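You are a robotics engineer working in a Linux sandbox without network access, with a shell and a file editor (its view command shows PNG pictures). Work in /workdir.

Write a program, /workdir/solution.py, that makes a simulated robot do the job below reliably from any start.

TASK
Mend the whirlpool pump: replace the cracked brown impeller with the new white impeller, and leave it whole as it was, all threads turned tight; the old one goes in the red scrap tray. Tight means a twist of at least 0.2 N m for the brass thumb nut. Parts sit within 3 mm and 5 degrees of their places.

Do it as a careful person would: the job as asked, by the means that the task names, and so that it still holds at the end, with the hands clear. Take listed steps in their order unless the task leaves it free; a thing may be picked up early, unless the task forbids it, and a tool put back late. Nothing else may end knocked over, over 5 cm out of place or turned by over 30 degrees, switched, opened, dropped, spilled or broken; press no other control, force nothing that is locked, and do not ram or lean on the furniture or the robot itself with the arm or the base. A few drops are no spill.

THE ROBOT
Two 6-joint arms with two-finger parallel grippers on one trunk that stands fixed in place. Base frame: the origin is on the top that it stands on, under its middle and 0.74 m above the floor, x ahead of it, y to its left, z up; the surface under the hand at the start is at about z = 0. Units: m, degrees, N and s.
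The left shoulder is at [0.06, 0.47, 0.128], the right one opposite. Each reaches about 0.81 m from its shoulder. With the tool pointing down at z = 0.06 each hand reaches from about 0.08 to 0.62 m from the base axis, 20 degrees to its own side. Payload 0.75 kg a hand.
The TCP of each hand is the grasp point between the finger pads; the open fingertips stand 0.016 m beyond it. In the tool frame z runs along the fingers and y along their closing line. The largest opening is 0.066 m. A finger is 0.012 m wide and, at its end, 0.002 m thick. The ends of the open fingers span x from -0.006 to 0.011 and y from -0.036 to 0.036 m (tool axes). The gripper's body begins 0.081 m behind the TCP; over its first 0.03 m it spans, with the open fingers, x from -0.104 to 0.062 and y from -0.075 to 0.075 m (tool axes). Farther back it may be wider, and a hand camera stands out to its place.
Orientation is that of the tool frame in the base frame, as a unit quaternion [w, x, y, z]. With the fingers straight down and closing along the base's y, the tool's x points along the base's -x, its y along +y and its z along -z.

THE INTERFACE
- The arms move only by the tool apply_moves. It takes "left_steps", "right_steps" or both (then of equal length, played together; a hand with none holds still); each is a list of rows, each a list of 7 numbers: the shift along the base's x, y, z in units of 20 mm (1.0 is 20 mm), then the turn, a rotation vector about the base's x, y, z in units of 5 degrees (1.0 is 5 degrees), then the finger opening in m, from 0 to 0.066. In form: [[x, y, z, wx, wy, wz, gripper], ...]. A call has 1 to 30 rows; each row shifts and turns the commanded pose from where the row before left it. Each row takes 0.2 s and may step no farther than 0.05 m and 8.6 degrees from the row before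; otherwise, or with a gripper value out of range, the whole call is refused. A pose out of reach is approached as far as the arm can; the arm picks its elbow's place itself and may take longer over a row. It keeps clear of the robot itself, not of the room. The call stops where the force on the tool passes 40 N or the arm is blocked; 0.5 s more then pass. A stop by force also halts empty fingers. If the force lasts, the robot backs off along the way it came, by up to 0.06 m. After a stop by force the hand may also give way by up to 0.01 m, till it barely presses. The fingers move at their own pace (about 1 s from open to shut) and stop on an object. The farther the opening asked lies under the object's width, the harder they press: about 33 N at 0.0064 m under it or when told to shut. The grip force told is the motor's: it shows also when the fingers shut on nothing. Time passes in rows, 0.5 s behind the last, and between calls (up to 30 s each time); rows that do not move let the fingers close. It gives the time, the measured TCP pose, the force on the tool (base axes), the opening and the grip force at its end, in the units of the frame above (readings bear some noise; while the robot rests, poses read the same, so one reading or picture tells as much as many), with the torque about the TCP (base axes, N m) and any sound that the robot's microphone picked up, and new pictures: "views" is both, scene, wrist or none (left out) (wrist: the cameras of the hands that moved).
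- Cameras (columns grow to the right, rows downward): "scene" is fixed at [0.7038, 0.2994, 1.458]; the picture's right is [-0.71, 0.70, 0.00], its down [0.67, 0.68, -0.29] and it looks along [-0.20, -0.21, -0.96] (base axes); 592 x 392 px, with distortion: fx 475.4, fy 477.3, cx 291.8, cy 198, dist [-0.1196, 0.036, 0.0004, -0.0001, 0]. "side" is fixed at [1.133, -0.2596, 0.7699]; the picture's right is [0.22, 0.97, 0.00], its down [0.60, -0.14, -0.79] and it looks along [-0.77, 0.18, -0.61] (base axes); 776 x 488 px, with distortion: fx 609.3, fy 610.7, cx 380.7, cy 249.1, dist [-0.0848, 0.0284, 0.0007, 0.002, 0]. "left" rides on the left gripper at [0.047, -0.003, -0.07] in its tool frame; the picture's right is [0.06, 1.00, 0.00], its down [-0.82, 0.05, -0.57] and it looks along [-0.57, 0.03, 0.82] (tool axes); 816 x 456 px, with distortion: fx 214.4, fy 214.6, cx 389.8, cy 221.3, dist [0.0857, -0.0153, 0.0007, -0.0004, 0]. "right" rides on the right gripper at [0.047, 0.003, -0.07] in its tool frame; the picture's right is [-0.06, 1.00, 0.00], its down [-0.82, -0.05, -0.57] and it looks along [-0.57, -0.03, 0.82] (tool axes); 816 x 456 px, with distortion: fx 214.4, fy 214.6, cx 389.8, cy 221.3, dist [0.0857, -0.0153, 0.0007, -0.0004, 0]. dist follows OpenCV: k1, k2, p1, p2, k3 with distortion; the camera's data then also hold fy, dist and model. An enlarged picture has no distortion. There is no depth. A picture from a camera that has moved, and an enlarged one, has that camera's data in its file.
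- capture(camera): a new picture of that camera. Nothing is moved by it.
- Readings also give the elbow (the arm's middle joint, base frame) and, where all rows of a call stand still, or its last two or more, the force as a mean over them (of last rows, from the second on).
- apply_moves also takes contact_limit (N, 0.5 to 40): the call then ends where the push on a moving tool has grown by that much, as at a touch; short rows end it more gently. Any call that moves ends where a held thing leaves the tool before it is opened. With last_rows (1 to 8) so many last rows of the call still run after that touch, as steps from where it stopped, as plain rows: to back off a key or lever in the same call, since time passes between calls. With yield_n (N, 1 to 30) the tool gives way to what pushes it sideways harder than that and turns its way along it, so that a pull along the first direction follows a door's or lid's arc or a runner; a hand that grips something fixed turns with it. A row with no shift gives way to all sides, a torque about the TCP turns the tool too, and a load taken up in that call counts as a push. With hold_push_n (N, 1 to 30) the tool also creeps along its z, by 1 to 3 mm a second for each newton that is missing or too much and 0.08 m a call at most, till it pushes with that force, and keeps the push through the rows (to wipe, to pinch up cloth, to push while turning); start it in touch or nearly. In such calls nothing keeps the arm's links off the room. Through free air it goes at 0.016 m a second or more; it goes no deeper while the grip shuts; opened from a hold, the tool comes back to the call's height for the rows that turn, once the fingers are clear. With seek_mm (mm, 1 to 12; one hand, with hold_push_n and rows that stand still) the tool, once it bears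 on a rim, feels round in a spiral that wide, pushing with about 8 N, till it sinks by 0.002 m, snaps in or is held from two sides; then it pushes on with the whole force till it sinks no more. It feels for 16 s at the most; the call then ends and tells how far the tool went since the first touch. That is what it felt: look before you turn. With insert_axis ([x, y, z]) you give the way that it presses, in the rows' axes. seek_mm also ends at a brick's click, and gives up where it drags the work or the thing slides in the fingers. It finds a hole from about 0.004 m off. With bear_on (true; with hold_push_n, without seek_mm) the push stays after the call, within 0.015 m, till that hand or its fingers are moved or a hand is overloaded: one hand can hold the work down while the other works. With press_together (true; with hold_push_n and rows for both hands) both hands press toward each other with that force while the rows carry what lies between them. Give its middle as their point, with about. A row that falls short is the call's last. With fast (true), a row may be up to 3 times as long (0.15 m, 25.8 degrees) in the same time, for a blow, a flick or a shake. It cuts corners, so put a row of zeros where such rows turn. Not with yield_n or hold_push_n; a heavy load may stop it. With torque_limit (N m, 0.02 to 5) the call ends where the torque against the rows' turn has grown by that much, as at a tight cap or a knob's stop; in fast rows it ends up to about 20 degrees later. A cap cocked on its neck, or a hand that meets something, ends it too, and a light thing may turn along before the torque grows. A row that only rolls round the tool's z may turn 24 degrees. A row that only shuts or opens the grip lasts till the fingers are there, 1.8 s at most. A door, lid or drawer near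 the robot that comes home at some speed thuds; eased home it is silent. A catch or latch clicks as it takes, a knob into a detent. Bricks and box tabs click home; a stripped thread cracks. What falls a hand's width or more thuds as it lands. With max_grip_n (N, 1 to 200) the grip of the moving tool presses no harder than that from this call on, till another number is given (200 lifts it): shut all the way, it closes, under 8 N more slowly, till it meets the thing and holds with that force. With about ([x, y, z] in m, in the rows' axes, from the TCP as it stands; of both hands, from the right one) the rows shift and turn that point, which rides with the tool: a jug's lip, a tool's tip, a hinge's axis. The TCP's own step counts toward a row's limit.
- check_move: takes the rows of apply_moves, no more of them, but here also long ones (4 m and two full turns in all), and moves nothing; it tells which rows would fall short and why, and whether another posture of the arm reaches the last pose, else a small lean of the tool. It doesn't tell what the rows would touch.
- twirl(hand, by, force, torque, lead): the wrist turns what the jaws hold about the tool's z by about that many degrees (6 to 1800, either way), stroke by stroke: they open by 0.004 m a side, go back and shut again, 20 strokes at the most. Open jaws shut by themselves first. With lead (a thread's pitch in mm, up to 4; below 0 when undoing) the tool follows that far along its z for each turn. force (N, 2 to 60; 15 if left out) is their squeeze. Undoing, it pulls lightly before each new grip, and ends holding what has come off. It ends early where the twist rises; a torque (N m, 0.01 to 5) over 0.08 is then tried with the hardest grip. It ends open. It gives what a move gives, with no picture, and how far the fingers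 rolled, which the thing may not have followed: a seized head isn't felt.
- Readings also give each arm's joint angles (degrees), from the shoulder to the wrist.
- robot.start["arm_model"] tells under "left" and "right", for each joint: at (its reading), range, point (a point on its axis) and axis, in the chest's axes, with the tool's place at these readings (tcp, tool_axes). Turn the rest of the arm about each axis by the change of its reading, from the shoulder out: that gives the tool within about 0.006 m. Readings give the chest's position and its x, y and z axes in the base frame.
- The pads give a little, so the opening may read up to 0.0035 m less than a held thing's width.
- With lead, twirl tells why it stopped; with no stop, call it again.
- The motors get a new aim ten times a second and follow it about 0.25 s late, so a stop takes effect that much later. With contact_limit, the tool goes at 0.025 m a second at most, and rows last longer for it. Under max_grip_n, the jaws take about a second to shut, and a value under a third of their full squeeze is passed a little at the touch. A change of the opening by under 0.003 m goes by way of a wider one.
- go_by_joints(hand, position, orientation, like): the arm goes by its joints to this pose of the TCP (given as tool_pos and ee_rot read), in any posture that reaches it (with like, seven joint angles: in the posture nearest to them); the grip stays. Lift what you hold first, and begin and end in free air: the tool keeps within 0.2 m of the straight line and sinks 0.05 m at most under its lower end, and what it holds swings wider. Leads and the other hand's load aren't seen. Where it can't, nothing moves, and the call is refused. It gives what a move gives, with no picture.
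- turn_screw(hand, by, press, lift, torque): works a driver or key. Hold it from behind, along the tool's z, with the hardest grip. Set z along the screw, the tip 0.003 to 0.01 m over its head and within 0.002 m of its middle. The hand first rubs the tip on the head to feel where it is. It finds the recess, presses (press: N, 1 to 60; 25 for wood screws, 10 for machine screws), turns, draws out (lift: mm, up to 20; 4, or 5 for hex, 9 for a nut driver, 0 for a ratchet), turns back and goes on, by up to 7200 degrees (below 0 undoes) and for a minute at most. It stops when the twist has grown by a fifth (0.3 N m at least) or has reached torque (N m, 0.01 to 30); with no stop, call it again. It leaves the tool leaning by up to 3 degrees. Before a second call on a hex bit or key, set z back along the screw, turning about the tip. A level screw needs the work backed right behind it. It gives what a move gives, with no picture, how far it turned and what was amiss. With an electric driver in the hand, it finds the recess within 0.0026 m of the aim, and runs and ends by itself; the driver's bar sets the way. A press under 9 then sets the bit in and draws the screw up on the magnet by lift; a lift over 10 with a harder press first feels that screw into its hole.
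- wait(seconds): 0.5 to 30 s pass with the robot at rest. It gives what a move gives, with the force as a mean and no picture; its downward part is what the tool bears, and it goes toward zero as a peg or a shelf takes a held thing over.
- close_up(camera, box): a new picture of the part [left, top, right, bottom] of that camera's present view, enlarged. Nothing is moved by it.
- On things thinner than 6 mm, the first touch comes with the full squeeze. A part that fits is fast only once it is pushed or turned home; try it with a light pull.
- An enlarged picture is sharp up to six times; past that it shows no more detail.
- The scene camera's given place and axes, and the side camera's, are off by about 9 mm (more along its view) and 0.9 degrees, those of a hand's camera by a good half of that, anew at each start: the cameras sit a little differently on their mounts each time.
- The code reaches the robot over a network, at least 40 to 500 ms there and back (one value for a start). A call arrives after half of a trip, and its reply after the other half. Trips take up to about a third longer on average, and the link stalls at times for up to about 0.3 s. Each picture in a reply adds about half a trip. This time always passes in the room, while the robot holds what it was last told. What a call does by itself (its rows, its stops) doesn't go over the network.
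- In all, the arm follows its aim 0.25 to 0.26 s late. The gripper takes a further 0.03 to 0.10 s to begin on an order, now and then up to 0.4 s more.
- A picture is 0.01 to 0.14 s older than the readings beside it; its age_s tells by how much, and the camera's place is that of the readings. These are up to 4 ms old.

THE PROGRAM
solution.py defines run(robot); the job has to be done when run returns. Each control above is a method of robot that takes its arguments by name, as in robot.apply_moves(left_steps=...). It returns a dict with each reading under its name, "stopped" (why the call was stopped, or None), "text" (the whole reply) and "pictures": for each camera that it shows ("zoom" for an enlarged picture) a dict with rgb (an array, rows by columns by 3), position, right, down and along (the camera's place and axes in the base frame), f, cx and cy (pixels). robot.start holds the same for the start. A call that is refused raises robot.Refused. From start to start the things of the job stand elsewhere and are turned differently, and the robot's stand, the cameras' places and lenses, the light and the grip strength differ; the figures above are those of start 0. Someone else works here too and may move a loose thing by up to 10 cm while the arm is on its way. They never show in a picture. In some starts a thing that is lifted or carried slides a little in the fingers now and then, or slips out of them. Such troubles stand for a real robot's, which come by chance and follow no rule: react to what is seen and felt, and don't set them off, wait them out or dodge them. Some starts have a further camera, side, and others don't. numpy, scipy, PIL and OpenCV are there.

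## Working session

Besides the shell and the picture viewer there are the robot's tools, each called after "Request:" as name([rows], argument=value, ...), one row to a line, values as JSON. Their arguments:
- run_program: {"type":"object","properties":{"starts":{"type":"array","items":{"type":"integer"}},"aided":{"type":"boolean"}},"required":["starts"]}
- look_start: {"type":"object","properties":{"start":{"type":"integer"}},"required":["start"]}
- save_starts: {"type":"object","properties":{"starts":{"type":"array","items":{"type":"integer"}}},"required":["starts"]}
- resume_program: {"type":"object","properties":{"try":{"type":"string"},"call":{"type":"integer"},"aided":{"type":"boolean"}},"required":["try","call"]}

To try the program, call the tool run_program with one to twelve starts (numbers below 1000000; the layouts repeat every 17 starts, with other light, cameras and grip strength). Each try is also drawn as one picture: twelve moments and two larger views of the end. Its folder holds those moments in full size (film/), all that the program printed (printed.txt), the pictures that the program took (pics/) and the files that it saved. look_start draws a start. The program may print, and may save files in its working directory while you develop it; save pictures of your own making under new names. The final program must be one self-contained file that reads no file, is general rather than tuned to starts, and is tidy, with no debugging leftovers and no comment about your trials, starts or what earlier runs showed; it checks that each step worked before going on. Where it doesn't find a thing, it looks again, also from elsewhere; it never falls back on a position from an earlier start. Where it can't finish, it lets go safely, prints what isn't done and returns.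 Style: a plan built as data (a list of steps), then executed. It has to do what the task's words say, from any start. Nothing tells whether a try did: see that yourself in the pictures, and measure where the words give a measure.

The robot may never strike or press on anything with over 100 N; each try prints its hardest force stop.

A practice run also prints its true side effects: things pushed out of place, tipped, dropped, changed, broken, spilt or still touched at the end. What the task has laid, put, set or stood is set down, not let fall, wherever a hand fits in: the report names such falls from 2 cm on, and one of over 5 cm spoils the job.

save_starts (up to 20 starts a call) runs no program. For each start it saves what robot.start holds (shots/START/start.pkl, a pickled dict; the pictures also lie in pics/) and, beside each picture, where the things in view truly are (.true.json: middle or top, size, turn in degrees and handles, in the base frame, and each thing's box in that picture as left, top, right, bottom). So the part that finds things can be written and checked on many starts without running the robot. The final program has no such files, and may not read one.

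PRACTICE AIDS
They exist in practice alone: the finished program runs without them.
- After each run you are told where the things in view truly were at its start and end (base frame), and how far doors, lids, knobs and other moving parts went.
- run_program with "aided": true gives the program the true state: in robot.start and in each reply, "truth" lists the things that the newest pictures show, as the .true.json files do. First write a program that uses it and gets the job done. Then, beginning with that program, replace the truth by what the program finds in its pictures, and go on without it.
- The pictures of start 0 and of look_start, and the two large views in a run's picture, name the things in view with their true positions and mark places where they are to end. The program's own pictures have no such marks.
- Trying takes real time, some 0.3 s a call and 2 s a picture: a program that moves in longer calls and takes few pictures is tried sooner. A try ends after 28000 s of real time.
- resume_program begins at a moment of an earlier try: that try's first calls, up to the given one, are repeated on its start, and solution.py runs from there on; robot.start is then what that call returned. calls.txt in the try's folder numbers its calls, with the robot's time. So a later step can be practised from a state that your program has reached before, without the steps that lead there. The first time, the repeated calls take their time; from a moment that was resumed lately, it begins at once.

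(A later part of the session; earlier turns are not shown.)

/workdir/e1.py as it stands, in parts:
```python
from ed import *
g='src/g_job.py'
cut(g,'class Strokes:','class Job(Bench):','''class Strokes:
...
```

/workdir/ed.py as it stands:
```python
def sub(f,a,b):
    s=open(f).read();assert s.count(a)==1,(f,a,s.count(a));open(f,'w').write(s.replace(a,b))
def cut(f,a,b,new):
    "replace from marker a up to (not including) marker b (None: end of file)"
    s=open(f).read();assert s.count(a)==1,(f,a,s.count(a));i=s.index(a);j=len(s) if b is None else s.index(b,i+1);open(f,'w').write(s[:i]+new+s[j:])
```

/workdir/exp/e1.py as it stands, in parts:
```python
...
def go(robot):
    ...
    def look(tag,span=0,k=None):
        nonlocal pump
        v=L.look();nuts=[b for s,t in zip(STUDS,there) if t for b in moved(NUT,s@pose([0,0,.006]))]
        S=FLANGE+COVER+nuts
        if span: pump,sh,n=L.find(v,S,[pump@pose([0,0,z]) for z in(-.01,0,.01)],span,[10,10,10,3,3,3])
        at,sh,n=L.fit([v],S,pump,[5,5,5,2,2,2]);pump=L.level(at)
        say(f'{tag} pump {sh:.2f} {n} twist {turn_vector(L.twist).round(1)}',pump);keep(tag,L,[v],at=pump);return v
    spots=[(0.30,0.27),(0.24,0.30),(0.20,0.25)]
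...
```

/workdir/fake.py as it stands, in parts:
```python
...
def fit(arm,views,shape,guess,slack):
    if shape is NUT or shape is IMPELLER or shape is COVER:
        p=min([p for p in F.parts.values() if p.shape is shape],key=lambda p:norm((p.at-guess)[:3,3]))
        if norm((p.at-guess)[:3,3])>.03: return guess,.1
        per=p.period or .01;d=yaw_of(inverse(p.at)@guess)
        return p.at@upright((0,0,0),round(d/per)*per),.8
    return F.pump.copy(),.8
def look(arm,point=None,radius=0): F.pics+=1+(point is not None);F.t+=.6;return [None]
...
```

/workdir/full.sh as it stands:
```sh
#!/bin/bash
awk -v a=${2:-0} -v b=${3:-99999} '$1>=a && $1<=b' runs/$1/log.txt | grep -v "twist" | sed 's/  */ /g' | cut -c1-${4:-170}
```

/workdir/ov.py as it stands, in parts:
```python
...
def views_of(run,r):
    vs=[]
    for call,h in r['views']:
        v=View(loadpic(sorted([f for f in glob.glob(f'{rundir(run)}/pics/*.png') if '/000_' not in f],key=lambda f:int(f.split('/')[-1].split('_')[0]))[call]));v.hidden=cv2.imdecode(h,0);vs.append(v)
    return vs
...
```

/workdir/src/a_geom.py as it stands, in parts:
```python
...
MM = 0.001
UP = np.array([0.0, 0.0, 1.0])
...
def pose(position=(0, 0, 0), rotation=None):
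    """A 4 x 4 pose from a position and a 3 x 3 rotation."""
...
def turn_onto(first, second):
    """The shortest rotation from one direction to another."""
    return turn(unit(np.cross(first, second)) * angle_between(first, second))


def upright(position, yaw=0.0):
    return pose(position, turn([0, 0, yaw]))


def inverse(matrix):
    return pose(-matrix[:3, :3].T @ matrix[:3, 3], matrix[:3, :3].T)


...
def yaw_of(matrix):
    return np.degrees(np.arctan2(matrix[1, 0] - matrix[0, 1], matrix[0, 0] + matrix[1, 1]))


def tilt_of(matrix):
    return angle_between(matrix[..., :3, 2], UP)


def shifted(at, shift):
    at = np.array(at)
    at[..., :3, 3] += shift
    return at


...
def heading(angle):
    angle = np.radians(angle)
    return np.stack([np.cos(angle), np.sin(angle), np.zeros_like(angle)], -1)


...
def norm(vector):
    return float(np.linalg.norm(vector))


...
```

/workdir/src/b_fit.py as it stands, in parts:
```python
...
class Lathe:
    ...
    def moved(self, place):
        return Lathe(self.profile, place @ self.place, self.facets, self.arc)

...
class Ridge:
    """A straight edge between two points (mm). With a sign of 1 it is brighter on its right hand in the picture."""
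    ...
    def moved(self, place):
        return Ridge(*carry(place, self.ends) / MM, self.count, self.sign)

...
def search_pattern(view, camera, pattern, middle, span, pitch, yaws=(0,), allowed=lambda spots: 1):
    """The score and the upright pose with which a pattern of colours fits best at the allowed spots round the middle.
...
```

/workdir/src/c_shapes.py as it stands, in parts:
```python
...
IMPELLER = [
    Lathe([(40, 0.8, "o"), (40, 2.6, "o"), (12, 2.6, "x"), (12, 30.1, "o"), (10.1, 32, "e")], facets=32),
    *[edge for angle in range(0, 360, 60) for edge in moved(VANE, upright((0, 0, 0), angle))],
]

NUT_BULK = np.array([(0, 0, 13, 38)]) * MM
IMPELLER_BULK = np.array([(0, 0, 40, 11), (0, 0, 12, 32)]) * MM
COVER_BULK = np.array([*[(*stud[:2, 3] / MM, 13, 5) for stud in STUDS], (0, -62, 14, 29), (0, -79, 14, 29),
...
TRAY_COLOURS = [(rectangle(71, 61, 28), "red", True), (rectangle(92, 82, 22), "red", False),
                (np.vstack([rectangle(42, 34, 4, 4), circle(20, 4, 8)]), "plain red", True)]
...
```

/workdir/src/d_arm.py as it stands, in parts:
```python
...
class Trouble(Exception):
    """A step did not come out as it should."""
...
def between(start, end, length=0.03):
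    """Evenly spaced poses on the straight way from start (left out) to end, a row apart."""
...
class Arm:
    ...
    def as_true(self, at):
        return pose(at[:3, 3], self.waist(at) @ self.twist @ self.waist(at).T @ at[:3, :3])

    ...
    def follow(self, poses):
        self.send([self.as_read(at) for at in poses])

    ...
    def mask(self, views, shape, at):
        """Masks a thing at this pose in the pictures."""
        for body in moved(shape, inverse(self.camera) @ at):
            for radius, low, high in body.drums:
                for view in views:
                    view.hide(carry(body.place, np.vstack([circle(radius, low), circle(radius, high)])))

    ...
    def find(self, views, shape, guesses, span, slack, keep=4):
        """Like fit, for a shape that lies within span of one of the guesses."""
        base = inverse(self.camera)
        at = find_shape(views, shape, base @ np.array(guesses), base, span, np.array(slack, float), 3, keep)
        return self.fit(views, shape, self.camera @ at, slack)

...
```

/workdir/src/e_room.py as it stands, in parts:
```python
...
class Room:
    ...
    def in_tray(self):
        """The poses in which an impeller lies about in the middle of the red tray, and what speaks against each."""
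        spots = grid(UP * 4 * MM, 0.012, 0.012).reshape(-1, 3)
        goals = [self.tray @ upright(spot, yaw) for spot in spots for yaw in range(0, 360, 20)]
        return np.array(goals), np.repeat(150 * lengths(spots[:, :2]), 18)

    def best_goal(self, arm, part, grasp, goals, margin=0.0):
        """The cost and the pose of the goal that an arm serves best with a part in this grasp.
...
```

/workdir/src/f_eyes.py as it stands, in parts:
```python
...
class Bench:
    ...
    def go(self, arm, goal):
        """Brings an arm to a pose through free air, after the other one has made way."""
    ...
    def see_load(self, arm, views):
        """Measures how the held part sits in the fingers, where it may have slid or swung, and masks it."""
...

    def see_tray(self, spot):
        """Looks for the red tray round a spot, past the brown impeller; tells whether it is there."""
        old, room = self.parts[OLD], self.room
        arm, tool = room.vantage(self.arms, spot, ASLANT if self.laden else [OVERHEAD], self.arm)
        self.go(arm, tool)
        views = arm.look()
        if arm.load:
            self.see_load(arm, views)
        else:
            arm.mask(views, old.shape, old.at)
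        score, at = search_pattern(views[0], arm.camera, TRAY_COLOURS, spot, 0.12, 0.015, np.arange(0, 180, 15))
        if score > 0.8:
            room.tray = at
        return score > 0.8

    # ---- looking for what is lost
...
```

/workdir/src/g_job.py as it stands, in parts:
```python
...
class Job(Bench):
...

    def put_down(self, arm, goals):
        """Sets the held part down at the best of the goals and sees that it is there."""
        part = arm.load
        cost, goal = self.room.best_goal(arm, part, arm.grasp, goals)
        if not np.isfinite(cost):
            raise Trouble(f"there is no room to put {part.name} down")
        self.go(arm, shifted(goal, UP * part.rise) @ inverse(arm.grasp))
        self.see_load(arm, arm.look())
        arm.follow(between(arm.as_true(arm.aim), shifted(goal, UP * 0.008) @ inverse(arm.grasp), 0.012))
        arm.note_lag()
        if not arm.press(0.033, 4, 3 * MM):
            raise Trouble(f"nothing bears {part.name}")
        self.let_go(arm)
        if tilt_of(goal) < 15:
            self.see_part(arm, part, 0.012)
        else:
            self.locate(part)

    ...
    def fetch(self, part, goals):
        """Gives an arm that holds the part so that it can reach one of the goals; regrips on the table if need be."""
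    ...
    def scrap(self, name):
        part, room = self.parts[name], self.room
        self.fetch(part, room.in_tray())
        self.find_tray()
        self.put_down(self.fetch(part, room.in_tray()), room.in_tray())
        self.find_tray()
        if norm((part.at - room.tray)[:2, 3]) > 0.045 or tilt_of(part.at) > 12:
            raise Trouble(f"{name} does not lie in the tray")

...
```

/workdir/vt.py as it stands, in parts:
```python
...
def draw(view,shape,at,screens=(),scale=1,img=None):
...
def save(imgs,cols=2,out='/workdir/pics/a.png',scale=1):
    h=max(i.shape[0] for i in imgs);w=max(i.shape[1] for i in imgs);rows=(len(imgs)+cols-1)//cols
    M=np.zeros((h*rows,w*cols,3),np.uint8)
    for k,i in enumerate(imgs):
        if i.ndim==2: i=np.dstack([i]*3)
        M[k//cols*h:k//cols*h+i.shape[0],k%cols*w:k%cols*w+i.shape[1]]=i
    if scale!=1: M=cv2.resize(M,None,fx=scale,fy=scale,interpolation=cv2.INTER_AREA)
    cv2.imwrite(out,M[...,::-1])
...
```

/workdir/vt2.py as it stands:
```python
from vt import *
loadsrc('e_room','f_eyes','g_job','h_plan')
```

```bash
cd /workdir && grep -H "pattern red" runs/03[2-9]*/log.txt | sed 's/  */ /g' | cut -c6-110; grep -h "tray" runs/03[2-9]*/log.txt >/dev/null; for r in runs/03[2-9]*; do echo $r $(grep -o "tray [-0-9 ]* 15 y[-0-9]*" $r/log.txt | head -1); done; ./full.sh 039_start183 405 428 130 | grep -v ">. 1 "; ls runs/039_start183/pics | wc -l
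```

```text
032_start172/log.txt: 4 12.9 pattern red 3 1.00 [59.3 186.0 0.0] y-11.0 ax(0.0,0.0)
032_start172/log.txt: 10 35.1 pattern red 3 1.00 [78.3 192.5 0.0] y169.4 ax(0.0,0.0)
032_start173/log.txt: 4 12.4 pattern red 3 1.00 [81.7 158.3 0.0] y150.0 ax(0.0,0.0)
032_start173/log.txt: 10 34.3 pattern red 3 1.00 [70.0 153.3 0.0] y150.0 ax(0.0,0.0)
032_start173/log.txt: 418 753.6 pattern red 3 0.89 [58.6 150.8 0.0] y153.2 ax(0.0,0.0)
032_start173/log.txt: 431 773.9 pattern red 3 0.88 [68.6 157.1 0.0] y150.0 ax(0.0,0.0)
032_start178/log.txt: 4 10.2 pattern red 3 1.00 [98.2 159.7 0.0] y152.5 ax(0.0,0.0)
032_start178/log.txt: 10 31.9 pattern red 3 1.00 [105.2 158.6 0.0] y153.2 ax(0.0,0.0)
032_start178/log.txt: 437 693.5 pattern red 3 0.88 [99.4 146.1 0.0] y66.8 ax(0.0,0.0)
032_start178/log.txt: 451 714.7 pattern red 3 0.87 [99.4 157.2 0.0] y157.0 ax(0.0,0.0)
032_start179/log.txt: 2 4.9 pattern red 3 1.00 [124.5 177.6 0.0] y168.2 ax(0.0,0.0)
032_start179/log.txt: 8 27.0 pattern red 3 1.00 [118.0 194.0 0.0] y-12.3 ax(0.0,0.0)
032_start179/log.txt: 456 944.5 pattern red 3 0.89 [95.1 181.5 0.0] y170.6 ax(0.0,0.0)
032_start179/log.txt: 469 967.5 pattern red 3 0.86 [95.9 171.5 0.0] y166.3 ax(0.0,0.0)
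033_start178/log.txt: 4 10.2 pattern red 3 1.00 [98.0 159.9 0.0] y152.6 ax(0.0,0.0)
033_start178/log.txt: 10 32.1 pattern red 3 1.00 [105.4 157.9 0.0] y153.5 ax(0.0,0.0)
033_start179/log.txt: 2 4.9 pattern red 3 1.00 [124.5 177.6 0.0] y168.2 ax(0.0,0.0)
033_start179/log.txt: 8 28.1 pattern red 3 1.00 [118.0 194.0 0.0] y-12.3 ax(0.0,0.0)
038_start172/log.txt: 4 13.3 pattern red 3 1.00 [59.3 186.0 0.0] y-11.0 ax(0.0,0.0)
038_start172/log.txt: 10 43.4 pattern red 3 1.00 [78.3 192.5 0.0] y169.4 ax(0.0,0.0)
038_start172/log.txt: 401 850.9 pattern red 3 0.85 [73.3 207.8 0.0] y74.2 ax(0.0,0.0)
038_start172/log.txt: 416 880.4 pattern red 3 0.87 [62.7 192.8 0.0] y165.0 ax(0.0,0.0)
038_start178/log.txt: 4 10.5 pattern red 3 1.00 [98.2 159.7 0.0] y152.5 ax(0.0,0.0)
038_start178/log.txt: 10 40.1 pattern red 3 1.00 [106.2 159.0 0.0] y152.9 ax(0.0,0.0)
038_start178/log.txt: 489 863.1 pattern red 3 0.88 [102.2 144.5 0.0] y67.1 ax(0.0,0.0)
038_start178/log.txt: 501 887.6 pattern red 3 0.85 [111.0 147.0 0.0] y67.5 ax(0.0,0.0)
038_start181/log.txt: 4 12.3 pattern red 3 1.00 [84.4 241.9 0.0] y102.8 ax(0.0,0.0)
038_start181/log.txt: 10 41.8 pattern red 3 1.00 [81.1 245.2 0.0] y102.8 ax(0.0,0.0)
038_start181/log.txt: 396 747.1 pattern red 3 0.87 [74.4 233.9 0.0] y103.1 ax(0.0,0.0)
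038_start181/log.txt: 411 774.5 pattern red 3 0.82 [79.3 238.6 0.0] y109.9 ax(0.0,0.0)
038_start182/log.txt: 4 13.5 pattern red 3 0.93 [217.8 -235.6 0.0] y96.7 ax(0.0,0.0)
038_start182/log.txt: 10 46.2 pattern red 3 0.93 [216.7 -260.0 0.0] y100.0 ax(0.0,0.0)
038_start182/log.txt: 398 896.5 pattern red 3 0.86 [212.7 -232.0 0.0] y94.6 ax(0.0,0.0)
038_start182/log.txt: 412 927.4 pattern red 3 0.86 [223.0 -242.1 0.0] y96.6 ax(0.0,0.0)
039_start183/log.txt: 4 11.1 pattern red 3 1.00 [94.0 240.7 0.0] y137.5 ax(0.0,0.0)
039_start183/log.txt: 10 27.8 pattern red 3 1.00 [90.9 240.2 0.0] y137.3 ax(0.0,0.0)
039_start183/log.txt: 410 643.0 pattern red 3 0.83 [112.0 240.9 0.0] y47.1 ax(0.0,0.0)
039_start183/log.txt: 426 661.6 pattern red 3 0.86 [88.2 256.6 0.0] y138.8 ax(0.0,0.0)
039_start185/log.txt: 4 11.7 pattern red 3 1.00 [258.9 -233.9 0.0] y85.8 ax(0.0,0.0)
039_start185/log.txt: 10 28.6 pattern red 3 1.00 [252.5 -239.2 0.0] y86.2 ax(0.0,0.0)
039_start185/log.txt: 431 683.5 pattern red 3 0.89 [253.8 -244.2 0.0] y84.4 ax(0.0,0.0)
039_start185/log.txt: 447 702.3 pattern red 3 0.86 [254.3 -244.5 0.0] y86.8 ax(0.0,0.0)
039_start186/log.txt: 4 12.1 pattern red 3 1.00 [44.1 231.1 0.0] y103.6 ax(0.0,0.0)
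039_start186/log.txt: 10 28.2 pattern red 3 1.00 [62.0 220.2 0.0] y103.3 ax(0.0,0.0)
039_start186/log.txt: 409 676.2 pattern red 3 0.91 [69.5 206.3 0.0] y98.4 ax(0.0,0.0)
039_start186/log.txt: 424 695.7 pattern red 3 0.85 [64.5 213.8 0.0] y108.8 ax(0.0,0.0)
039_start189/log.txt: 4 11.7 pattern red 3 1.00 [47.9 208.8 0.0] y-11.9 ax(0.0,0.0)
039_start189/log.txt: 10 29.6 pattern red 3 1.00 [66.1 205.0 0.0] y-11.7 ax(0.0,0.0)
039_start189/log.txt: 407 718.0 pattern red 3 0.90 [70.7 189.1 0.0] y163.6 ax(0.0,0.0)
039_start189/log.txt: 422 738.3 pattern red 3 0.86 [67.7 195.3 0.0] y167.5 ax(0.0,0.0)
runs/032_start172 tray 63 200 15 y169
runs/032_start173 tray 66 158 15 y151
runs/032_start178 tray 104 150 15 y154
runs/032_start179 tray 99 185 15 y168
runs/033_start178 tray 104 150 15 y154
runs/033_start179 tray 99 185 15 y168
runs/034_start172
runs/035_start172
runs/036_start172
runs/037_start172
runs/038_start172 tray 63 200 15 y169
runs/038_start178 tray 104 150 15 y154
runs/038_start181 tray 70 239 15 y103
runs/038_start182 tray 217 -238 15 y-82
runs/039_start183 tray 89 254 15 y137
runs/039_start185 tray 250 -247 15 y-93
runs/039_start186 tray 50 215 15 y104
runs/039_start189 tray 63 200 15 y169
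 406 634.3 TRUTH impe 191 -49 171 y124 t0
 406 634.3 #80 imp 0.83 [191.9 -49.2 151.6] y122.6 ax(0.0,-0.2)
 406 634.3 #81 pump5 0.96 [192.3 -50.1 131.7] y122.8 ax(-0.1,0.1)
 406 634.3 = see_pump [0.9 -0.1 19.9] y-0.1 ax(-0.3,0.1)
 407 635.6 >l 3 p[191.6 -48.2 219.0] y-75 l10 lag[0.1 2.7 -1.7] [0.6 1. 0.8] w22.3 g33 F[-5.5, 21.3, -9.5] T0.00 
 408 635.6 TRUTH impe 190 -48 205 y124 t0
 408 635.6 #82 imp 0.77 [191.4 -48.2 186.5] y122.7 ax(0.1,-0.3)
 408 635.6 SEE_TRAY 
 409 643.0 >l 18 p[204.4 304.9 188.1] y-52 l-0 lag[-1.7 1.1 8.1] [-0.4 0.6 0.8] w22.3 g33 F[1.8, -1.3, 5.8] T0.01 
 410 643.0 TRUTH moto 191 -50 81 y124 t0 | impe 200 306 172 y148 t10
 410 643.0 #83 imp 0.76 [200.7 308.6 155.7] y146.5 ax(6.6,-6.9)
 410 643.0 pattern red 3 0.83 [112.0 240.9 0.0] y47.1 ax(0.0,0.0)
 411 643.0 TRUTH nut -64 -157 19 y-33 t0 | impe 200 306 171 y148 t10
 411 643.0 #84 imp 0.76 [200.7 308.6 155.6] y146.5 ax(6.6,-6.8)
 411 643.0 PUT_DOWN left
 412 647.6 >l 10 p[110.6 242.8 89.9] y-70 l10 lag[-1.3 1.7 8.0] [-0.6 1.2 0.8] w22.3 g33 F[2.1, -1.6, 4.3] T0.04 
 413 647.6 TRUTH impe 108 242 74 y129 t1
 413 647.6 #85 imp 0.78 [110.1 242.5 57.4] y127.9 ax(1.1,0.2)
 414 649.1 >l 4 p[111.0 243.0 53.3] y-70 l10 lag[-0.9 1.8 8.8] [-0.3 0.8 0.7] w22.3 g33 F[1.2, -1.0, 5.4] T0.05 
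 421 654.7 LET_GO left
 422 655.9 >l 2 p[111.4 241.7 33.4] y-70 l10 lag[-1.0 3.0 6.6] [-0.4 0.7 0.5] w44.0 g0 F[-0.9, 2.4, -0.4] T0.01 
 423 657.5 >l 5 p[110.7 244.6 72.9] y-70 l9 lag[-1.7 5.9 1.1] [0.7 0.8 0.5] w44.0 g0 F[1.1, 0.3, -7.2] T-0.08 
 424 657.5 TRUTH impe 109 240 20 y130 t0 | tray 89 253 15 y137 t0
 424 657.5 #86 imp 0.80 [111.4 239.1 2.2] y128.1 ax(0.2,0.3)
 424 657.5 SEE_TRAY 
 425 661.6 >l 8 p[111.0 239.9 173.0] y-77 l-0 lag[-2.1 3.8 3.0] [0.2 0.8 0.7] w44.0 g0 F[-2.0, 6.4, -4.9] T-0.00 
 426 661.6 TRUTH cove 388 92 32 y151 t0 | nut 266 151 19 y-11 t0
 426 661.6 pattern red 3 0.86 [88.2 256.6 0.0] y138.8 ax(0.0,0.0)
 426 661.6 SLIP_ON white impeller 0.026 0.004 20 0.0014
 426 661.6 PICK white impeller
 426 661.6 = best_grip (5.677 right [-1.7 -1.7 6.6] y45.1 ax(14.0,14.0) DOWN)
 427 666.6 >l 14 p[296.7 470.0 333.4] y0 l14 lag[-1.6 0.0 1.6] [-1. 0.9 0.3] w44.0 g0 F[-0.8, 0.0, -7.3] T-0.04 
 428 673.7 >r 26 p[460.2 -64.6 74.5] y45 l19 lag[-6.6 -3.5 -4.1] [-0. 1.4 0.1] w43.8 g0 F[-10.8, -11.6, -0.4] T-0.03 
506grep: runs/034_start172/log.txt: No such file or directory
grep: runs/035_start172/log.txt: No such file or directory
grep: runs/036_start172/log.txt: No such file or directory
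grep: runs/037_start172/log.txt: No such file or directory
```

```bash
cd /workdir && cat ov.py; sed -n 12,60p vt.py; python3 ov.py 039_start183 83; python3 - <<'E'
import json,glob
for f in glob.glob('/workdir/shots/13/pics/*scene.true.json'):
    for t in json.load(open(f))['things']:
        if 'tray' in t['name'] or 'scrap' in t['name']: print(t)
E
```

```text
# overlays of recorded fits: python3 ov.py RUN idx idx ...  (idx or idx.z for the zoom)
from vt2 import *
from vt import *
def unplain(p): return [Lathe(*b[1:]) if b[0]=='L' else Ridge(*(b[1]/MM),b[2],b[3]) for b in p]
def rundir(run): return glob.glob(f'/workdir/runs/{run}*')[0]
def views_of(run,r):
    vs=[]
    for call,h in r['views']:
        v=View(loadpic(sorted([f for f in glob.glob(f'{rundir(run)}/pics/*.png') if '/000_' not in f],key=lambda f:int(f.split('/')[-1].split('_')[0]))[call]));v.hidden=cv2.imdecode(h,0);vs.append(v)
    return vs
if __name__=='__main__':
    run=sys.argv[1];R=pickle.load(open(rundir(run)+'/rec.pkl','rb'));ims=[]
    for a in sys.argv[2:]:
        r=R[int(a.split('.')[0])];v=views_of(run,r)[-1 if '.' in a else 0]
        im=draw(v,unplain(r['shape']),inverse(r['camera'])@r['at']);im=cv2.resize(im,(816,456));cv2.putText(im,f"{a} {r['tag']} {r['share']:.2f}",(5,22),0,.7,(255,255,0),2);ims.append(im)
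    save(ims,2 if len(ims)>1 else 1)
    g,w=match_edges(view,px[seen],nm[seen],rows[seen,9],1.0)
    for p,gg,ww in zip(px[seen],g,w):
        c=(0,255,0) if (ww>0.17 and abs(gg)<1) else (255,0,255)
        cv2.circle(img,tuple((((p+0.5)*scale-0.5)*16).round().astype(int)),16,c,-1,cv2.LINE_AA,4)
    return img
def save(imgs,cols=2,out='/workdir/pics/a.png',scale=1):
    h=max(i.shape[0] for i in imgs);w=max(i.shape[1] for i in imgs);rows=(len(imgs)+cols-1)//cols
    M=np.zeros((h*rows,w*cols,3),np.uint8)
    for k,i in enumerate(imgs):
        if i.ndim==2: i=np.dstack([i]*3)
        M[k//cols*h:k//cols*h+i.shape[0],k%cols*w:k%cols*w+i.shape[1]]=i
    if scale!=1: M=cv2.resize(M,None,fx=scale,fy=scale,interpolation=cv2.INTER_AREA)
    cv2.imwrite(out,M[...,::-1])
def pic(r): return list(r['pics'].values())[0]
from PIL import Image
def loadpic(path):
    d=json.load(open(path.replace('.png','.json')));d['rgb']=np.array(Image.open(path).convert('RGB'));return d
def toolpose(r,h):
    q=r[h+'_ee_rot'];return pose(r[h+'_tool_pos'],Rotation.from_quat([q[1],q[2],q[3],q[0]]).as_matrix())
def bundle(groups,P,free,reaches=(6,4,3,2,1.5,1,1),psig=3.0):
    """groups: dicts(items=[(view,fn)],at,slack[,guess]); returns P"""
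    P=dict(P);P00=dict(P);ng=len(groups);nf=len(free)
    for g in groups: g.setdefault('guess',g['at']);g['st']=g.get('st',None)
    for reach in reaches:
        H=np.zeros((6*ng+nf,)*2);b=np.zeros(6*ng+nf);tot=[]
        for k,g in enumerate(groups):
            at=g['at'];eye=inverse(at)[:3,3];idx=list(range(6*k,6*k+6))+list(range(6*ng,6*ng+nf));sc=[]
            piv=np.mean([x.middle for x in g['items'][0][1](P)],0)
            for v,fn in g['items']:
                rows=outline(fn(P),eye);px,nm,seen=trace(v,rows,at)
                if seen.sum()<5: continue
                px,nm=px[seen],nm[seen];gap,w=match_edges(v,px,nm,rows[seen,9],reach)
                J=[np.sum((v.project(carry(nudge(at,0.01*e,piv),rows[seen,:3]))-px)*nm,1)/0.01 for e in np.eye(6)]
                for f in free:
                    r2=np.vstack([x.edges(eye) for x in fn({**P,f:P[f]+0.001})])
                    J.append(np.sum((v.project(carry(at,r2[seen,:3]))-px)*nm,1)/0.001 if len(r2)==len(rows) else np.zeros(len(px)))
                J=np.column_stack(J);W=0.15*w/reach**2/(1+(gap/reach)**2)**2
                H[np.ix_(idx,idx)]+=J.T@(W[:,None]*J);b[idx]+=J.T@(W*gap)
                sc.append(np.minimum(w/.35,1)*np.exp(-.5*(gap/reach)**2))
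            g['share']=np.concatenate(sc).mean() if sc else 0;g['piv']=piv
            d=inverse(g['guess'])@at;st=np.r_[(carry(d,piv)-piv)/MM,turn_vector(d)];g['st']=st
            s=np.array(g['slack'],float)**-2;i6=idx[:6];H[i6,i6]+=s;b[i6]-=s*st
        for j,f in enumerate(free): H[6*ng+j,6*ng+j]+=psig**-2;b[6*ng+j]-=(P[f]-P00[f])*psig**-2
        x=np.linalg.solve(H,b)
        for k,g in enumerate(groups): g['at']=nudge(g['at'],x[6*k:6*k+6],g['piv'])
        for j,f in enumerate(free): P[f]+=x[6*ng+j]
    sd=np.sqrt(np.diag(np.linalg.inv(H)))[6*ng:]
    print(' '.join(f'{f}={P[f]:.2f}({s:.2f})' for f,s in zip(free,sd)))
    return P
{'name': 'scrap', 'top': [0.089, 0.254, 0.004], 'size': [0.154, 0.134], 'yaw': 137.0}
{'name': 'red scrap tray', 'centre': [0.089, 0.254, 0.015], 'size': [0.16, 0.14, 0.03], 'yaw': 137.0, 'tilt': 0, 'foot_top_z': [0.0, 0.03], 'box': [204, 289, 282, 372]}
{'name': 'green spares tray', 'centre': [0.525, -0.188, 0.007], 'size': [0.16, 0.14, 0.013], 'yaw': 149.0, 'tilt': 0, 'foot_top_z': [0.0, 0.013], 'box': [333, 105, 393, 167]}
```

View /workdir/pics/a.png

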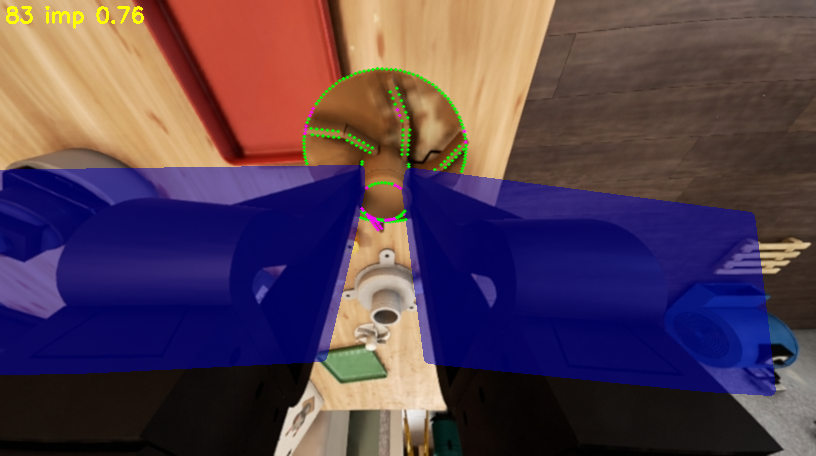

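```bash
cd /workdir && cat > t46.py <<'E'
from ov import *
import re
T={'039_start183':(89,254,137),'039_start185':(250,-247,-93),'039_start186':(50,215,104),'039_start189':(63,200,169)}
ims=[]
for run in T:
    L=open(f'runs/{run}/log.txt').read().split('\n');R=pickle.load(open(f'runs/{run}/rec.pkl','rb'))
    i=[k for k,l in enumerate(L) if 'pattern red' in l][2];n=int(L[i].split()[0])
    idx=[k for k,r in enumerate(R) if r['n']==n][0]
    for k in (idx,idx+2):
        r=R[k];v=views_of(run,r)[0];ims.append(v.rgb.copy());print(run,k,r['n'],v.call if hasattr(v,'call') else '',r['views'][0][0])
save(ims,2,scale=.7)
E
python3 t46.py
```

```text
039_start183 83 410  119
039_start183 85 413  121
039_start185 91 431  129
039_start185 93 434  131
039_start186 84 409  121
039_start186 86 412  123
039_start189 83 407  119
039_start189 85 410  121
```

View /workdir/pics/a.png

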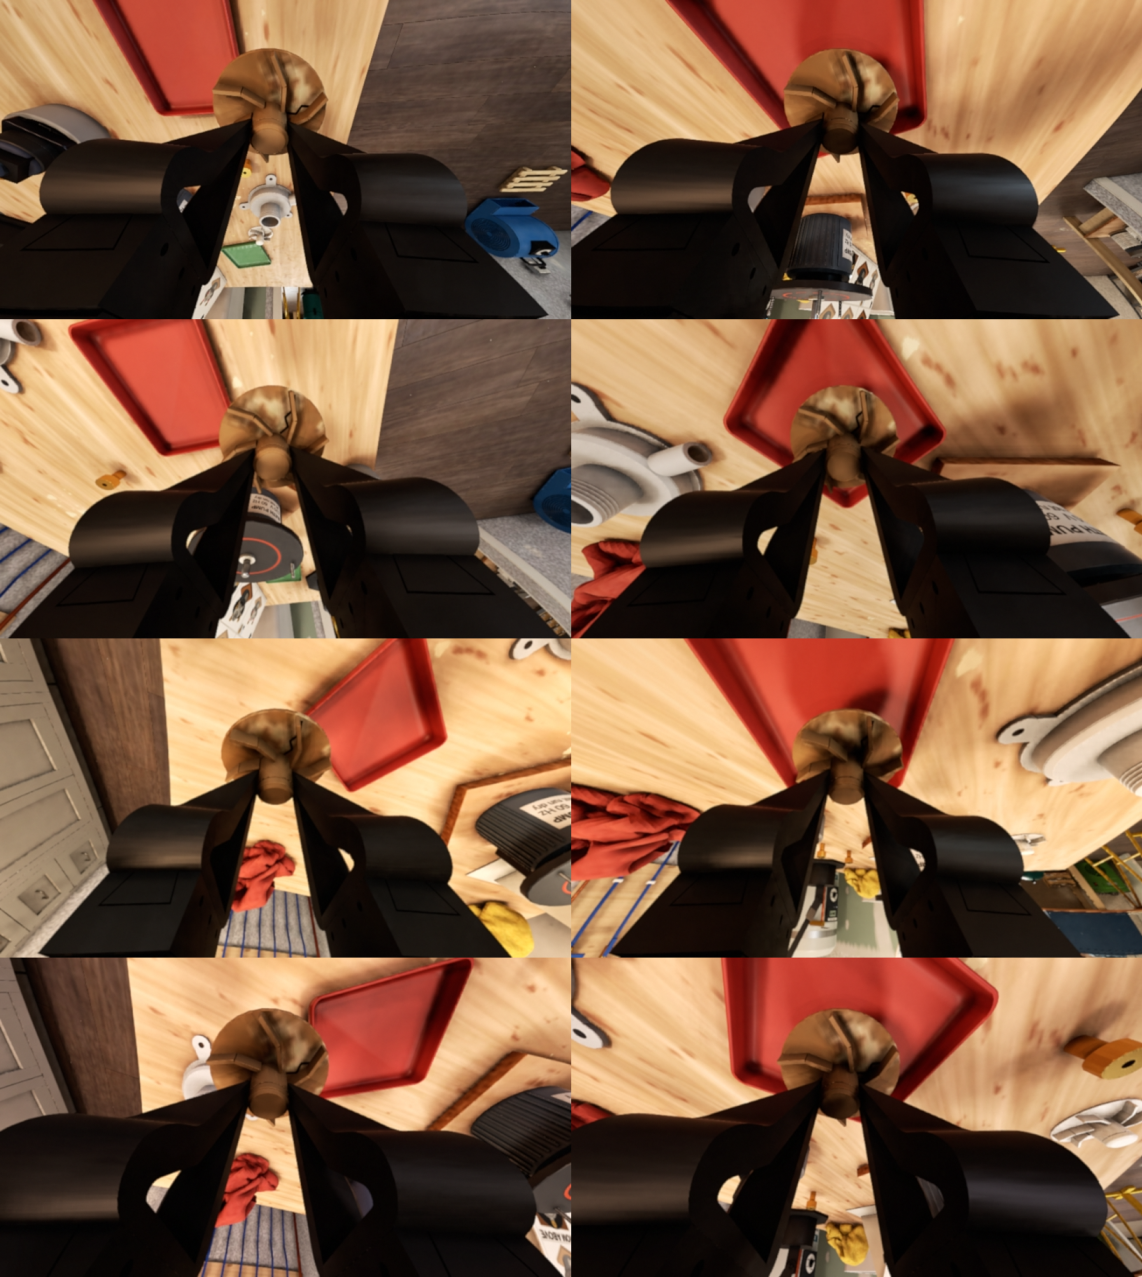

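```bash
cd /workdir && cat > t47.py <<'E'
from ov import *
import re
T={'039_start183':(89,254,137),'039_start185':(250,-247,-93),'039_start186':(50,215,104),'039_start189':(63,200,169)}
ims=[]
def tray(a,b,z): return [e for (x,y,yaw) in ((a,b,0),(b,a,90),(a,b,180),(b,a,270)) for e in moved([Ridge((x,8-y,z),(x,y-8,z),30,1)],upright((0,0,0),yaw))]
TRAY=tray(*map(float,sys.argv[1:4]))
class A(Arm):
    def __init__(s,c): s.c=c
    camera=property(lambda s:s.c)
for run in T:
    L=open(f'runs/{run}/log.txt').read().split('\n');R=pickle.load(open(f'runs/{run}/rec.pkl','rb'))
    i=[k for k,l in enumerate(L) if 'pattern red' in l][2];n=int(L[i].split()[0])
    idx=[k for k,r in enumerate(R) if r['n']==n][0]
    for k in (idx,idx+2):
        r=R[k];v=views_of(run,r)[0];a=A(r['camera']);a.mask([v],IMPELLER,r['at']);true=upright([T[run][0]*MM,T[run][1]*MM,0],T[run][2])
        if k==idx:
            sc,at0=search_pattern(v,a.camera,TRAY_COLOURS,true[:3,3]+.01,.12,.015,np.arange(0,180,15))
            at,sh=a.find([v],TRAY,[at0@upright((0,0,0),y+q) for y in(-10,-5,0,5,10) for q in(0,90)],.035,(8,8,8,3,3,3),6)
            fix=turn_onto(at[:3,2],UP);p=r['tool'][:3,3];lev=pose(p,fix)@pose(-p)@at
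        else: at,sh=a.find([v],TRAY,[lev],.02,(6,6,4,2,2,3));lev=at
        f=lambda x:f"{((x-true)[:3,3]*1000).round(1)} y{(yaw_of(x)-yaw_of(true)+90)%180-90:.1f} t{tilt_of(x):.1f}"
        print(run,k,f'{sh:.2f}',f(at0) if k==idx else '','|',f(at),'|',f(lev))
        ims.append(draw(v,TRAY,inverse(a.camera)@at))
save(ims,2,scale=.7)
E
python3 t47.py 80 70 30
```

```text
039_start183 83 0.90 [ 6.2  4.  10. ] y0.6 t0.0 | [ 4.7 12.9 10.8] y0.5 t0.8 | [ 4.1 15.4 10.6] y0.5 t0.0
039_start183 85 0.54  | [-15.4  30.7  10.7] y-0.1 t0.2 | [-15.4  30.7  10.7] y-0.1 t0.2
039_start185 91 0.86 [-4.9 -5.5 10. ] y0.3 t0.0 | [-10.1  -4.3  10.7] y0.7 t0.9 | [-12.7  -3.2   8.8] y0.7 t0.0
039_start185 93 0.68  | [8.3 3.8 9. ] y1.3 t0.1 | [8.3 3.8 9. ] y1.3 t0.1
039_start186 84 0.98 [ 9.6 -1.5 10. ] y-1.5 t0.0 | [-2.  -5.9  5.1] y-89.4 t0.4 | [-1.2 -6.9  5.9] y-89.4 t0.0
039_start186 86 0.51  | [19.   9.7  6.1] y89.0 t0.6 | [19.   9.7  6.1] y89.0 t0.6
039_start189 83 0.86 [ 1.7 -6.  10. ] y-4.0 t0.0 | [-6.2 -0.1 11.2] y-3.4 t0.3 | [-5.7  0.6 11.2] y-3.4 t0.0
039_start189 85 0.47  | [11.  -5.  10.8] y-4.6 t0.2 | [11.  -5.  10.8] y-4.6 t0.2
```

```bash
cd /workdir && sed -i 's/true\[:3,3\]+.01/true[:3,3]+[.01,.01,0]/' t47.py && python3 t47.py 80 70 30
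```

```text
039_start183 83 0.91 [17.4 -5.6  0. ] y-88.8 t0.0 | [-0.6  0.3 -4.1] y0.9 t1.6 | [-5.8  0.  -0.7] y0.9 t0.0
039_start183 85 0.99  | [ 1.8  0.8 -1.8] y-0.3 t0.2 | [ 1.8  0.8 -1.8] y-0.3 t0.2
039_start185 91 0.74 [-1.3  5.   0. ] y89.2 t0.0 | [-0.2 -0.6 -0.1] y0.7 t0.7 | [-1.9  0.7 -1.5] y0.7 t0.0
039_start185 93 0.94  | [ 2.8 -2.6 -3.4] y1.3 t0.2 | [ 2.8 -2.6 -3.4] y1.3 t0.2
039_start186 84 0.99 [17.3 -8.8  0. ] y-5.9 t0.0 | [ 16.7 -14.   -5.1] y0.5 t0.3 | [ 16.3 -14.8  -5.1] y0.5 t0.0
039_start186 86 0.94  | [ 3.6  1.4 -2.6] y-0.9 t0.7 | [ 3.6  1.4 -2.6] y-0.9 t0.7
039_start189 83 0.81 [ 7.5 -9.6  0. ] y-5.2 t0.0 | [  0.7 -14.7  -0.5] y-3.3 t0.2 | [  1.2 -14.5  -0.2] y-3.3 t0.0
039_start189 85 0.95  | [ 5.  -3.2 -1.5] y-4.8 t0.3 | [ 5.  -3.2 -1.5] y-4.8 t0.3
```

View /workdir/pics/a.png

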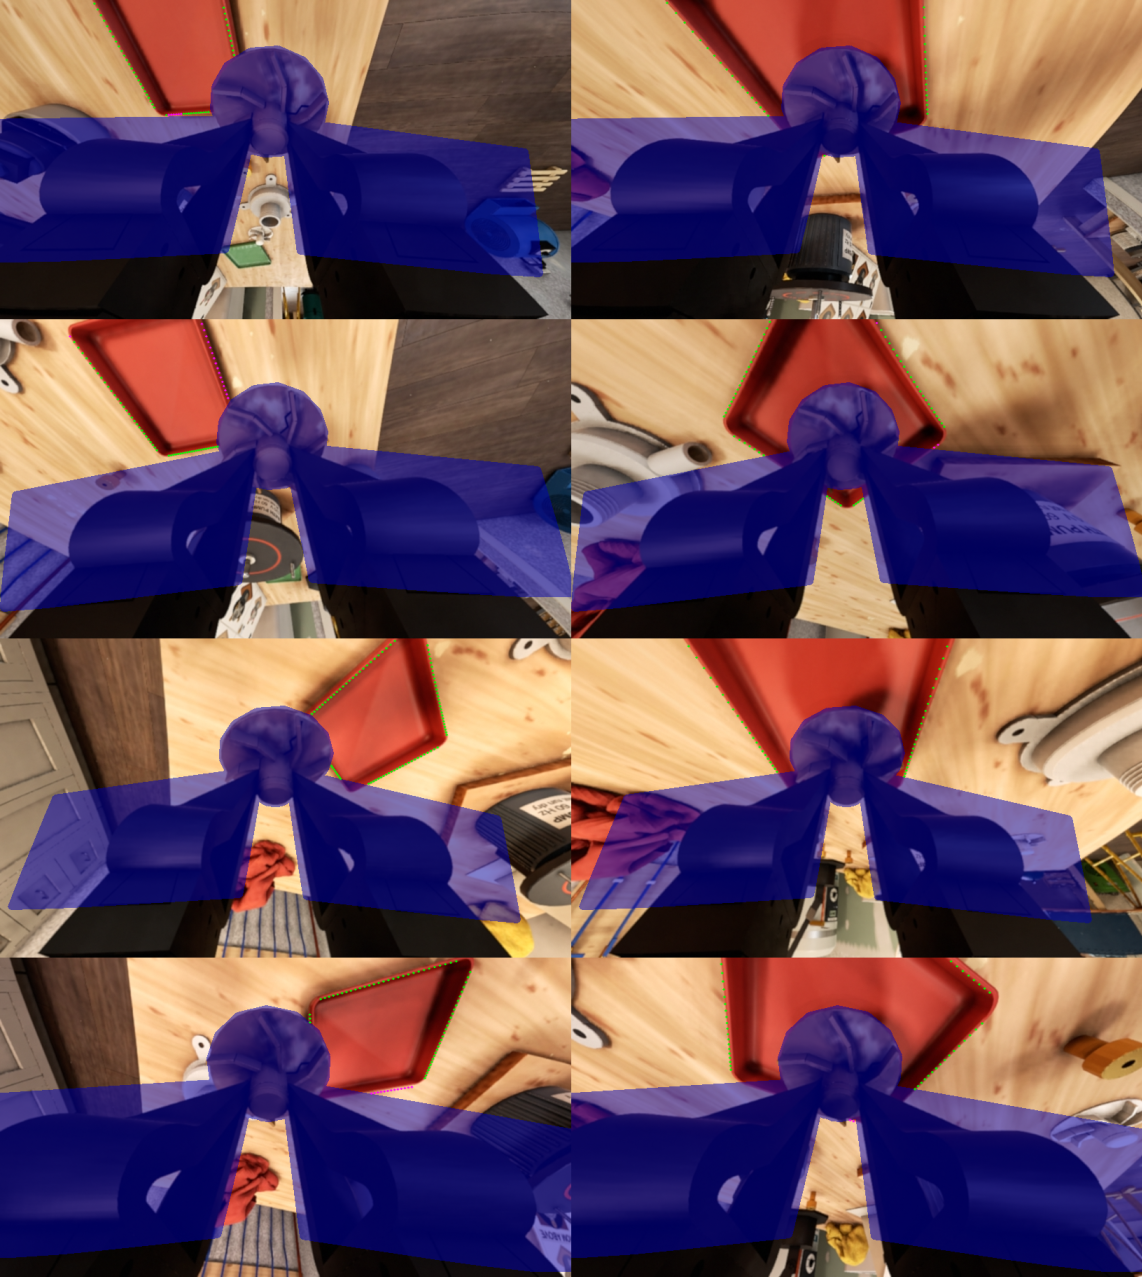

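```bash
cd /workdir && cat > t48.py <<'E'
import sys;sys.argv+=['80','70','30']
exec(open('t47.py').read().split('for run in T:')[0])
import time
rng=np.random.default_rng(0)
for run in T:
    L=open(f'runs/{run}/log.txt').read().split('\n');R=pickle.load(open(f'runs/{run}/rec.pkl','rb'))
    i=[k for k,l in enumerate(L) if 'pattern red' in l][2];n=int(L[i].split()[0])
    idx=[k for k,r in enumerate(R) if r['n']==n][0]
    r=R[idx+2];v=views_of(run,r)[0];a=A(r['camera']);a.mask([v],IMPELLER,r['at']);true=upright([T[run][0]*MM,T[run][1]*MM,0],T[run][2]);o=[]
    for k in range(10):
        g=shifted(true,heading(rng.uniform(0,360))*.022)@upright((0,0,0),rng.uniform(-6,6)+90*(k%2));t=time.time()
        at,sh=a.find([v],TRAY,[g@upright((0,0,0),y+q) for y in(-8,-4,0,4,8) for q in(0,90)],.03,(8,8,4,2,2,3),6)
        o.append(f"{sh:.2f}:{norm((at-true)[:2,3])*1000:.0f}/{(yaw_of(at)-yaw_of(true)+90)%180-90:.0f}")
    print(run,*o,round(time.time()-t,1))
E
python3 t48.py
```

```text
039_start183 0.99:2/-0 0.97:2/-0 0.99:2/-0 0.93:3/-0 0.99:2/-0 0.99:2/-0 0.91:4/-0 0.91:4/-0 0.99:2/-0 0.91:4/-0 0.3
039_start185 0.72:18/-89 0.70:6/1 0.70:6/1 0.90:3/1 0.90:3/1 0.70:19/-89 0.95:4/1 0.95:4/1 0.90:3/1 0.71:19/-89 0.2
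039_start186 0.93:11/-2 0.93:11/-2 0.92:6/-2 0.95:4/-1 0.94:7/-1 0.95:4/-1 0.90:5/-2 0.94:5/-1 0.93:6/-2 0.93:12/-2 0.2
039_start189 0.99:6/-5 0.99:6/-5 0.99:6/-5 0.99:6/-5 0.99:6/-5 0.95:6/-5 0.88:16/-5 0.99:6/-5 0.67:6/-2 0.99:6/-5 0.2
```

```bash
cd /workdir && python3 - <<'E'
from ed import *
sub('src/c_shapes.py','''
NUT_BULK =''','''TRAY = [Ridge((x, 8 - y, 30), (x, y - 8, 30), 30, 1).moved(upright((0, 0, 0), angle))
        for x, y, angle in ((80, 70, 0), (70, 80, 90), (80, 70, 180), (70, 80, 270))]

NUT_BULK =''')
f='src/f_eyes.py'
sub(f,'''    def see_tray(self, spot):''','''    def measure_tray(self, arm, views):
        """Sets the red tray's place right by its rim, where the pictures show that well."""
        guesses = [self.room.tray @ upright((0, 0, 0), quarter + yaw) for quarter in (0, 90) for yaw in range(-8, 9, 4)]
        at, share = arm.find(views, TRAY, guesses, 0.03, (8, 8, 4, 2, 2, 3), 8)
        if share > 0.75:
            self.room.tray = upright(at[:3, 3] * [1, 1, 0], yaw_of(at))

    def see_tray(self, spot):''')
sub(f,'''            room.tray = at
        return score > 0.8''','''            room.tray = at
            self.measure_tray(arm, views)
        return score > 0.8''')
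g='src/g_job.py'
cut(g,'''    def put_down(self, arm, goals):''','''        arm.follow(between(arm.as_true(arm.aim)''','''    def bring_over(self, arm, goals):
        """Holds the part in the hand over the best of the goals; gives that goal and the hand camera's pictures."""
        part = arm.load
        cost, goal = self.room.best_goal(arm, part, arm.grasp, goals)
        if not np.isfinite(cost):
            raise Trouble(f"there is no room to put {part.name} down")
        self.go(arm, shifted(goal, UP * part.rise) @ inverse(arm.grasp))
        views = arm.look()
        self.see_load(arm, views)
        return goal, views

    def put_down(self, arm, goals):
        """Sets the held part down at the best of the goals and sees that it is there."""
        part = arm.load
        goal, _ = self.bring_over(arm, goals)
''')
sub(g,'''        self.put_down(self.fetch(part, room.in_tray()), room.in_tray())
''','''        arm = self.fetch(part, room.in_tray())
        _, views = self.bring_over(arm, room.in_tray())
        self.measure_tray(arm, views)
        self.put_down(arm, room.in_tray())
''')
sub('fake.py',"    return F.pump.copy(),.8","    return (F.tray if shape is TRAY else F.pump).copy(),.8")
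E
awk 'length>120{print FILENAME": "FNR": "length}' src/*.py; export OMP_NUM_THREADS=1; (python3 fake.py 4 6 9 > /tmp/f1.txt 2>&1 &  python3 fake.py 11 12 14 > /tmp/f2.txt 2>&1; wait); cat /tmp/f1.txt /tmp/f2.txt
```

```text
4 1377s calls 609 pics 240 cpu 51 Tl0/285 Gfir:l0,60c2 P(0.36,0.03) Tl0/320 Gsec:l0,-30c2 P(-0.03,0.18) Tl0/320 Gthi:l0,0c2 P(-0.12,0.12) Gcov:l0,0c3 P(-0.18,0.30) Gbro:r20,0c5 P(0.21,-0.28) Gwhi:l0,15c1 Gcov:l0,0c1 Gfir:l0,0c2 Tl0/285 Gsec:l0,0c4 Tl0/320 Gthi:l0,0c1 Tl0/320 []
6 1357s calls 600 pics 246 cpu 46 Tr0/265 Gfir:r0,-15c1 P(0.03,-0.21) Tr0/265 Gsec:r0,30c2 P(-0.06,-0.15) Tr0/300 Gthi:r0,-75c3 P(-0.06,-0.27) Gcov:r0,0c3 P(-0.24,-0.33) Gbro:r20,0c4 gap-6 gap-1 P(0.10,0.14) Gwhi:r0,-15c0 Gcov:r0,0c1 Gfir:r0,0c1 Tr0/265 Gsec:r0,0c3 Tr0/265 Gthi:r0,0c2 Tr0/300 []
9 1391s calls 614 pics 242 cpu 53 Tr0/320 Gfir:r0,15c2 P(0.09,-0.27) Tr0/300 Gsec:r0,75c2 P(0.00,-0.18) Tr0/270 Gthi:r0,-45c3 P(-0.09,-0.12) Gcov:l20,0c9 P(0.36,0.15) Gbro:l20,0c5 P(0.09,0.18) Gwhi:r0,15c2 Gcov:l20,0c7 Gfir:r0,0c1 Tr0/320 Gsec:r0,0c2 Tr0/300 Gthi:r0,0c4 Tr0/270 []
11 1437s calls 629 pics 242 cpu 57 Tl0/305 Gfir:r0,-45c3 P(0.09,-0.15) Tl0/270 Gsec:l0,-15c1 P(0.36,0.21) Tr0/295 Gthi:r0,60c4 P(0.03,-0.24) Gcov:l0,0c6 P(-0.15,0.21) Gbro:l0,0c1 P(0.07,0.24) Gwhi:r10,-15c4 Gcov:l0,0c3 Gfir:r0,0c3 Tl0/305 Gsec:l0,0c1 Tl0/270 Gthi:r0,0c3 Tr0/295 []
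12 1409s calls 609 pics 238 cpu 52 Tl0/300 Gfir:l0,75c4 P(0.39,0.06) Tr0/320 Gsec:r0,0c1 P(0.39,-0.12) Tl0/320 Gthi:l0,15c3 P(0.18,0.27) Gcov:r0,0c5 P(0.45,-0.27) Gbro:r0,0c0 P(0.22,-0.24) Gwhi:l0,15c2 Gcov:r0,0c3 Gfir:l0,0c4 Tl0/300 Gsec:r0,0c1 Tr0/320 Gthi:l0,0c1 Tl0/320 []
14 1420s calls 623 pics 242 cpu 51 Tr0/280 gap-3 gap4 Gfir:r0,-30c2 P(0.00,-0.21) Tr0/320 Gsec:r0,30c2 P(-0.09,-0.12) Tr0/310 Gthi:r0,75c3 P(-0.09,-0.27) Gcov:r10,15c8 gap-3 P(-0.18,0.06) Gbro:r10,0c5 P(0.38,0.04) Gwhi:l50,-15c14 Gcov:r10,-30c5 gap-3 Gfir:r0,0c1 Tr0/280 Gsec:r0,0c3 Tr0/320 Gthi:r0,0c1 Tr0/310 []
```

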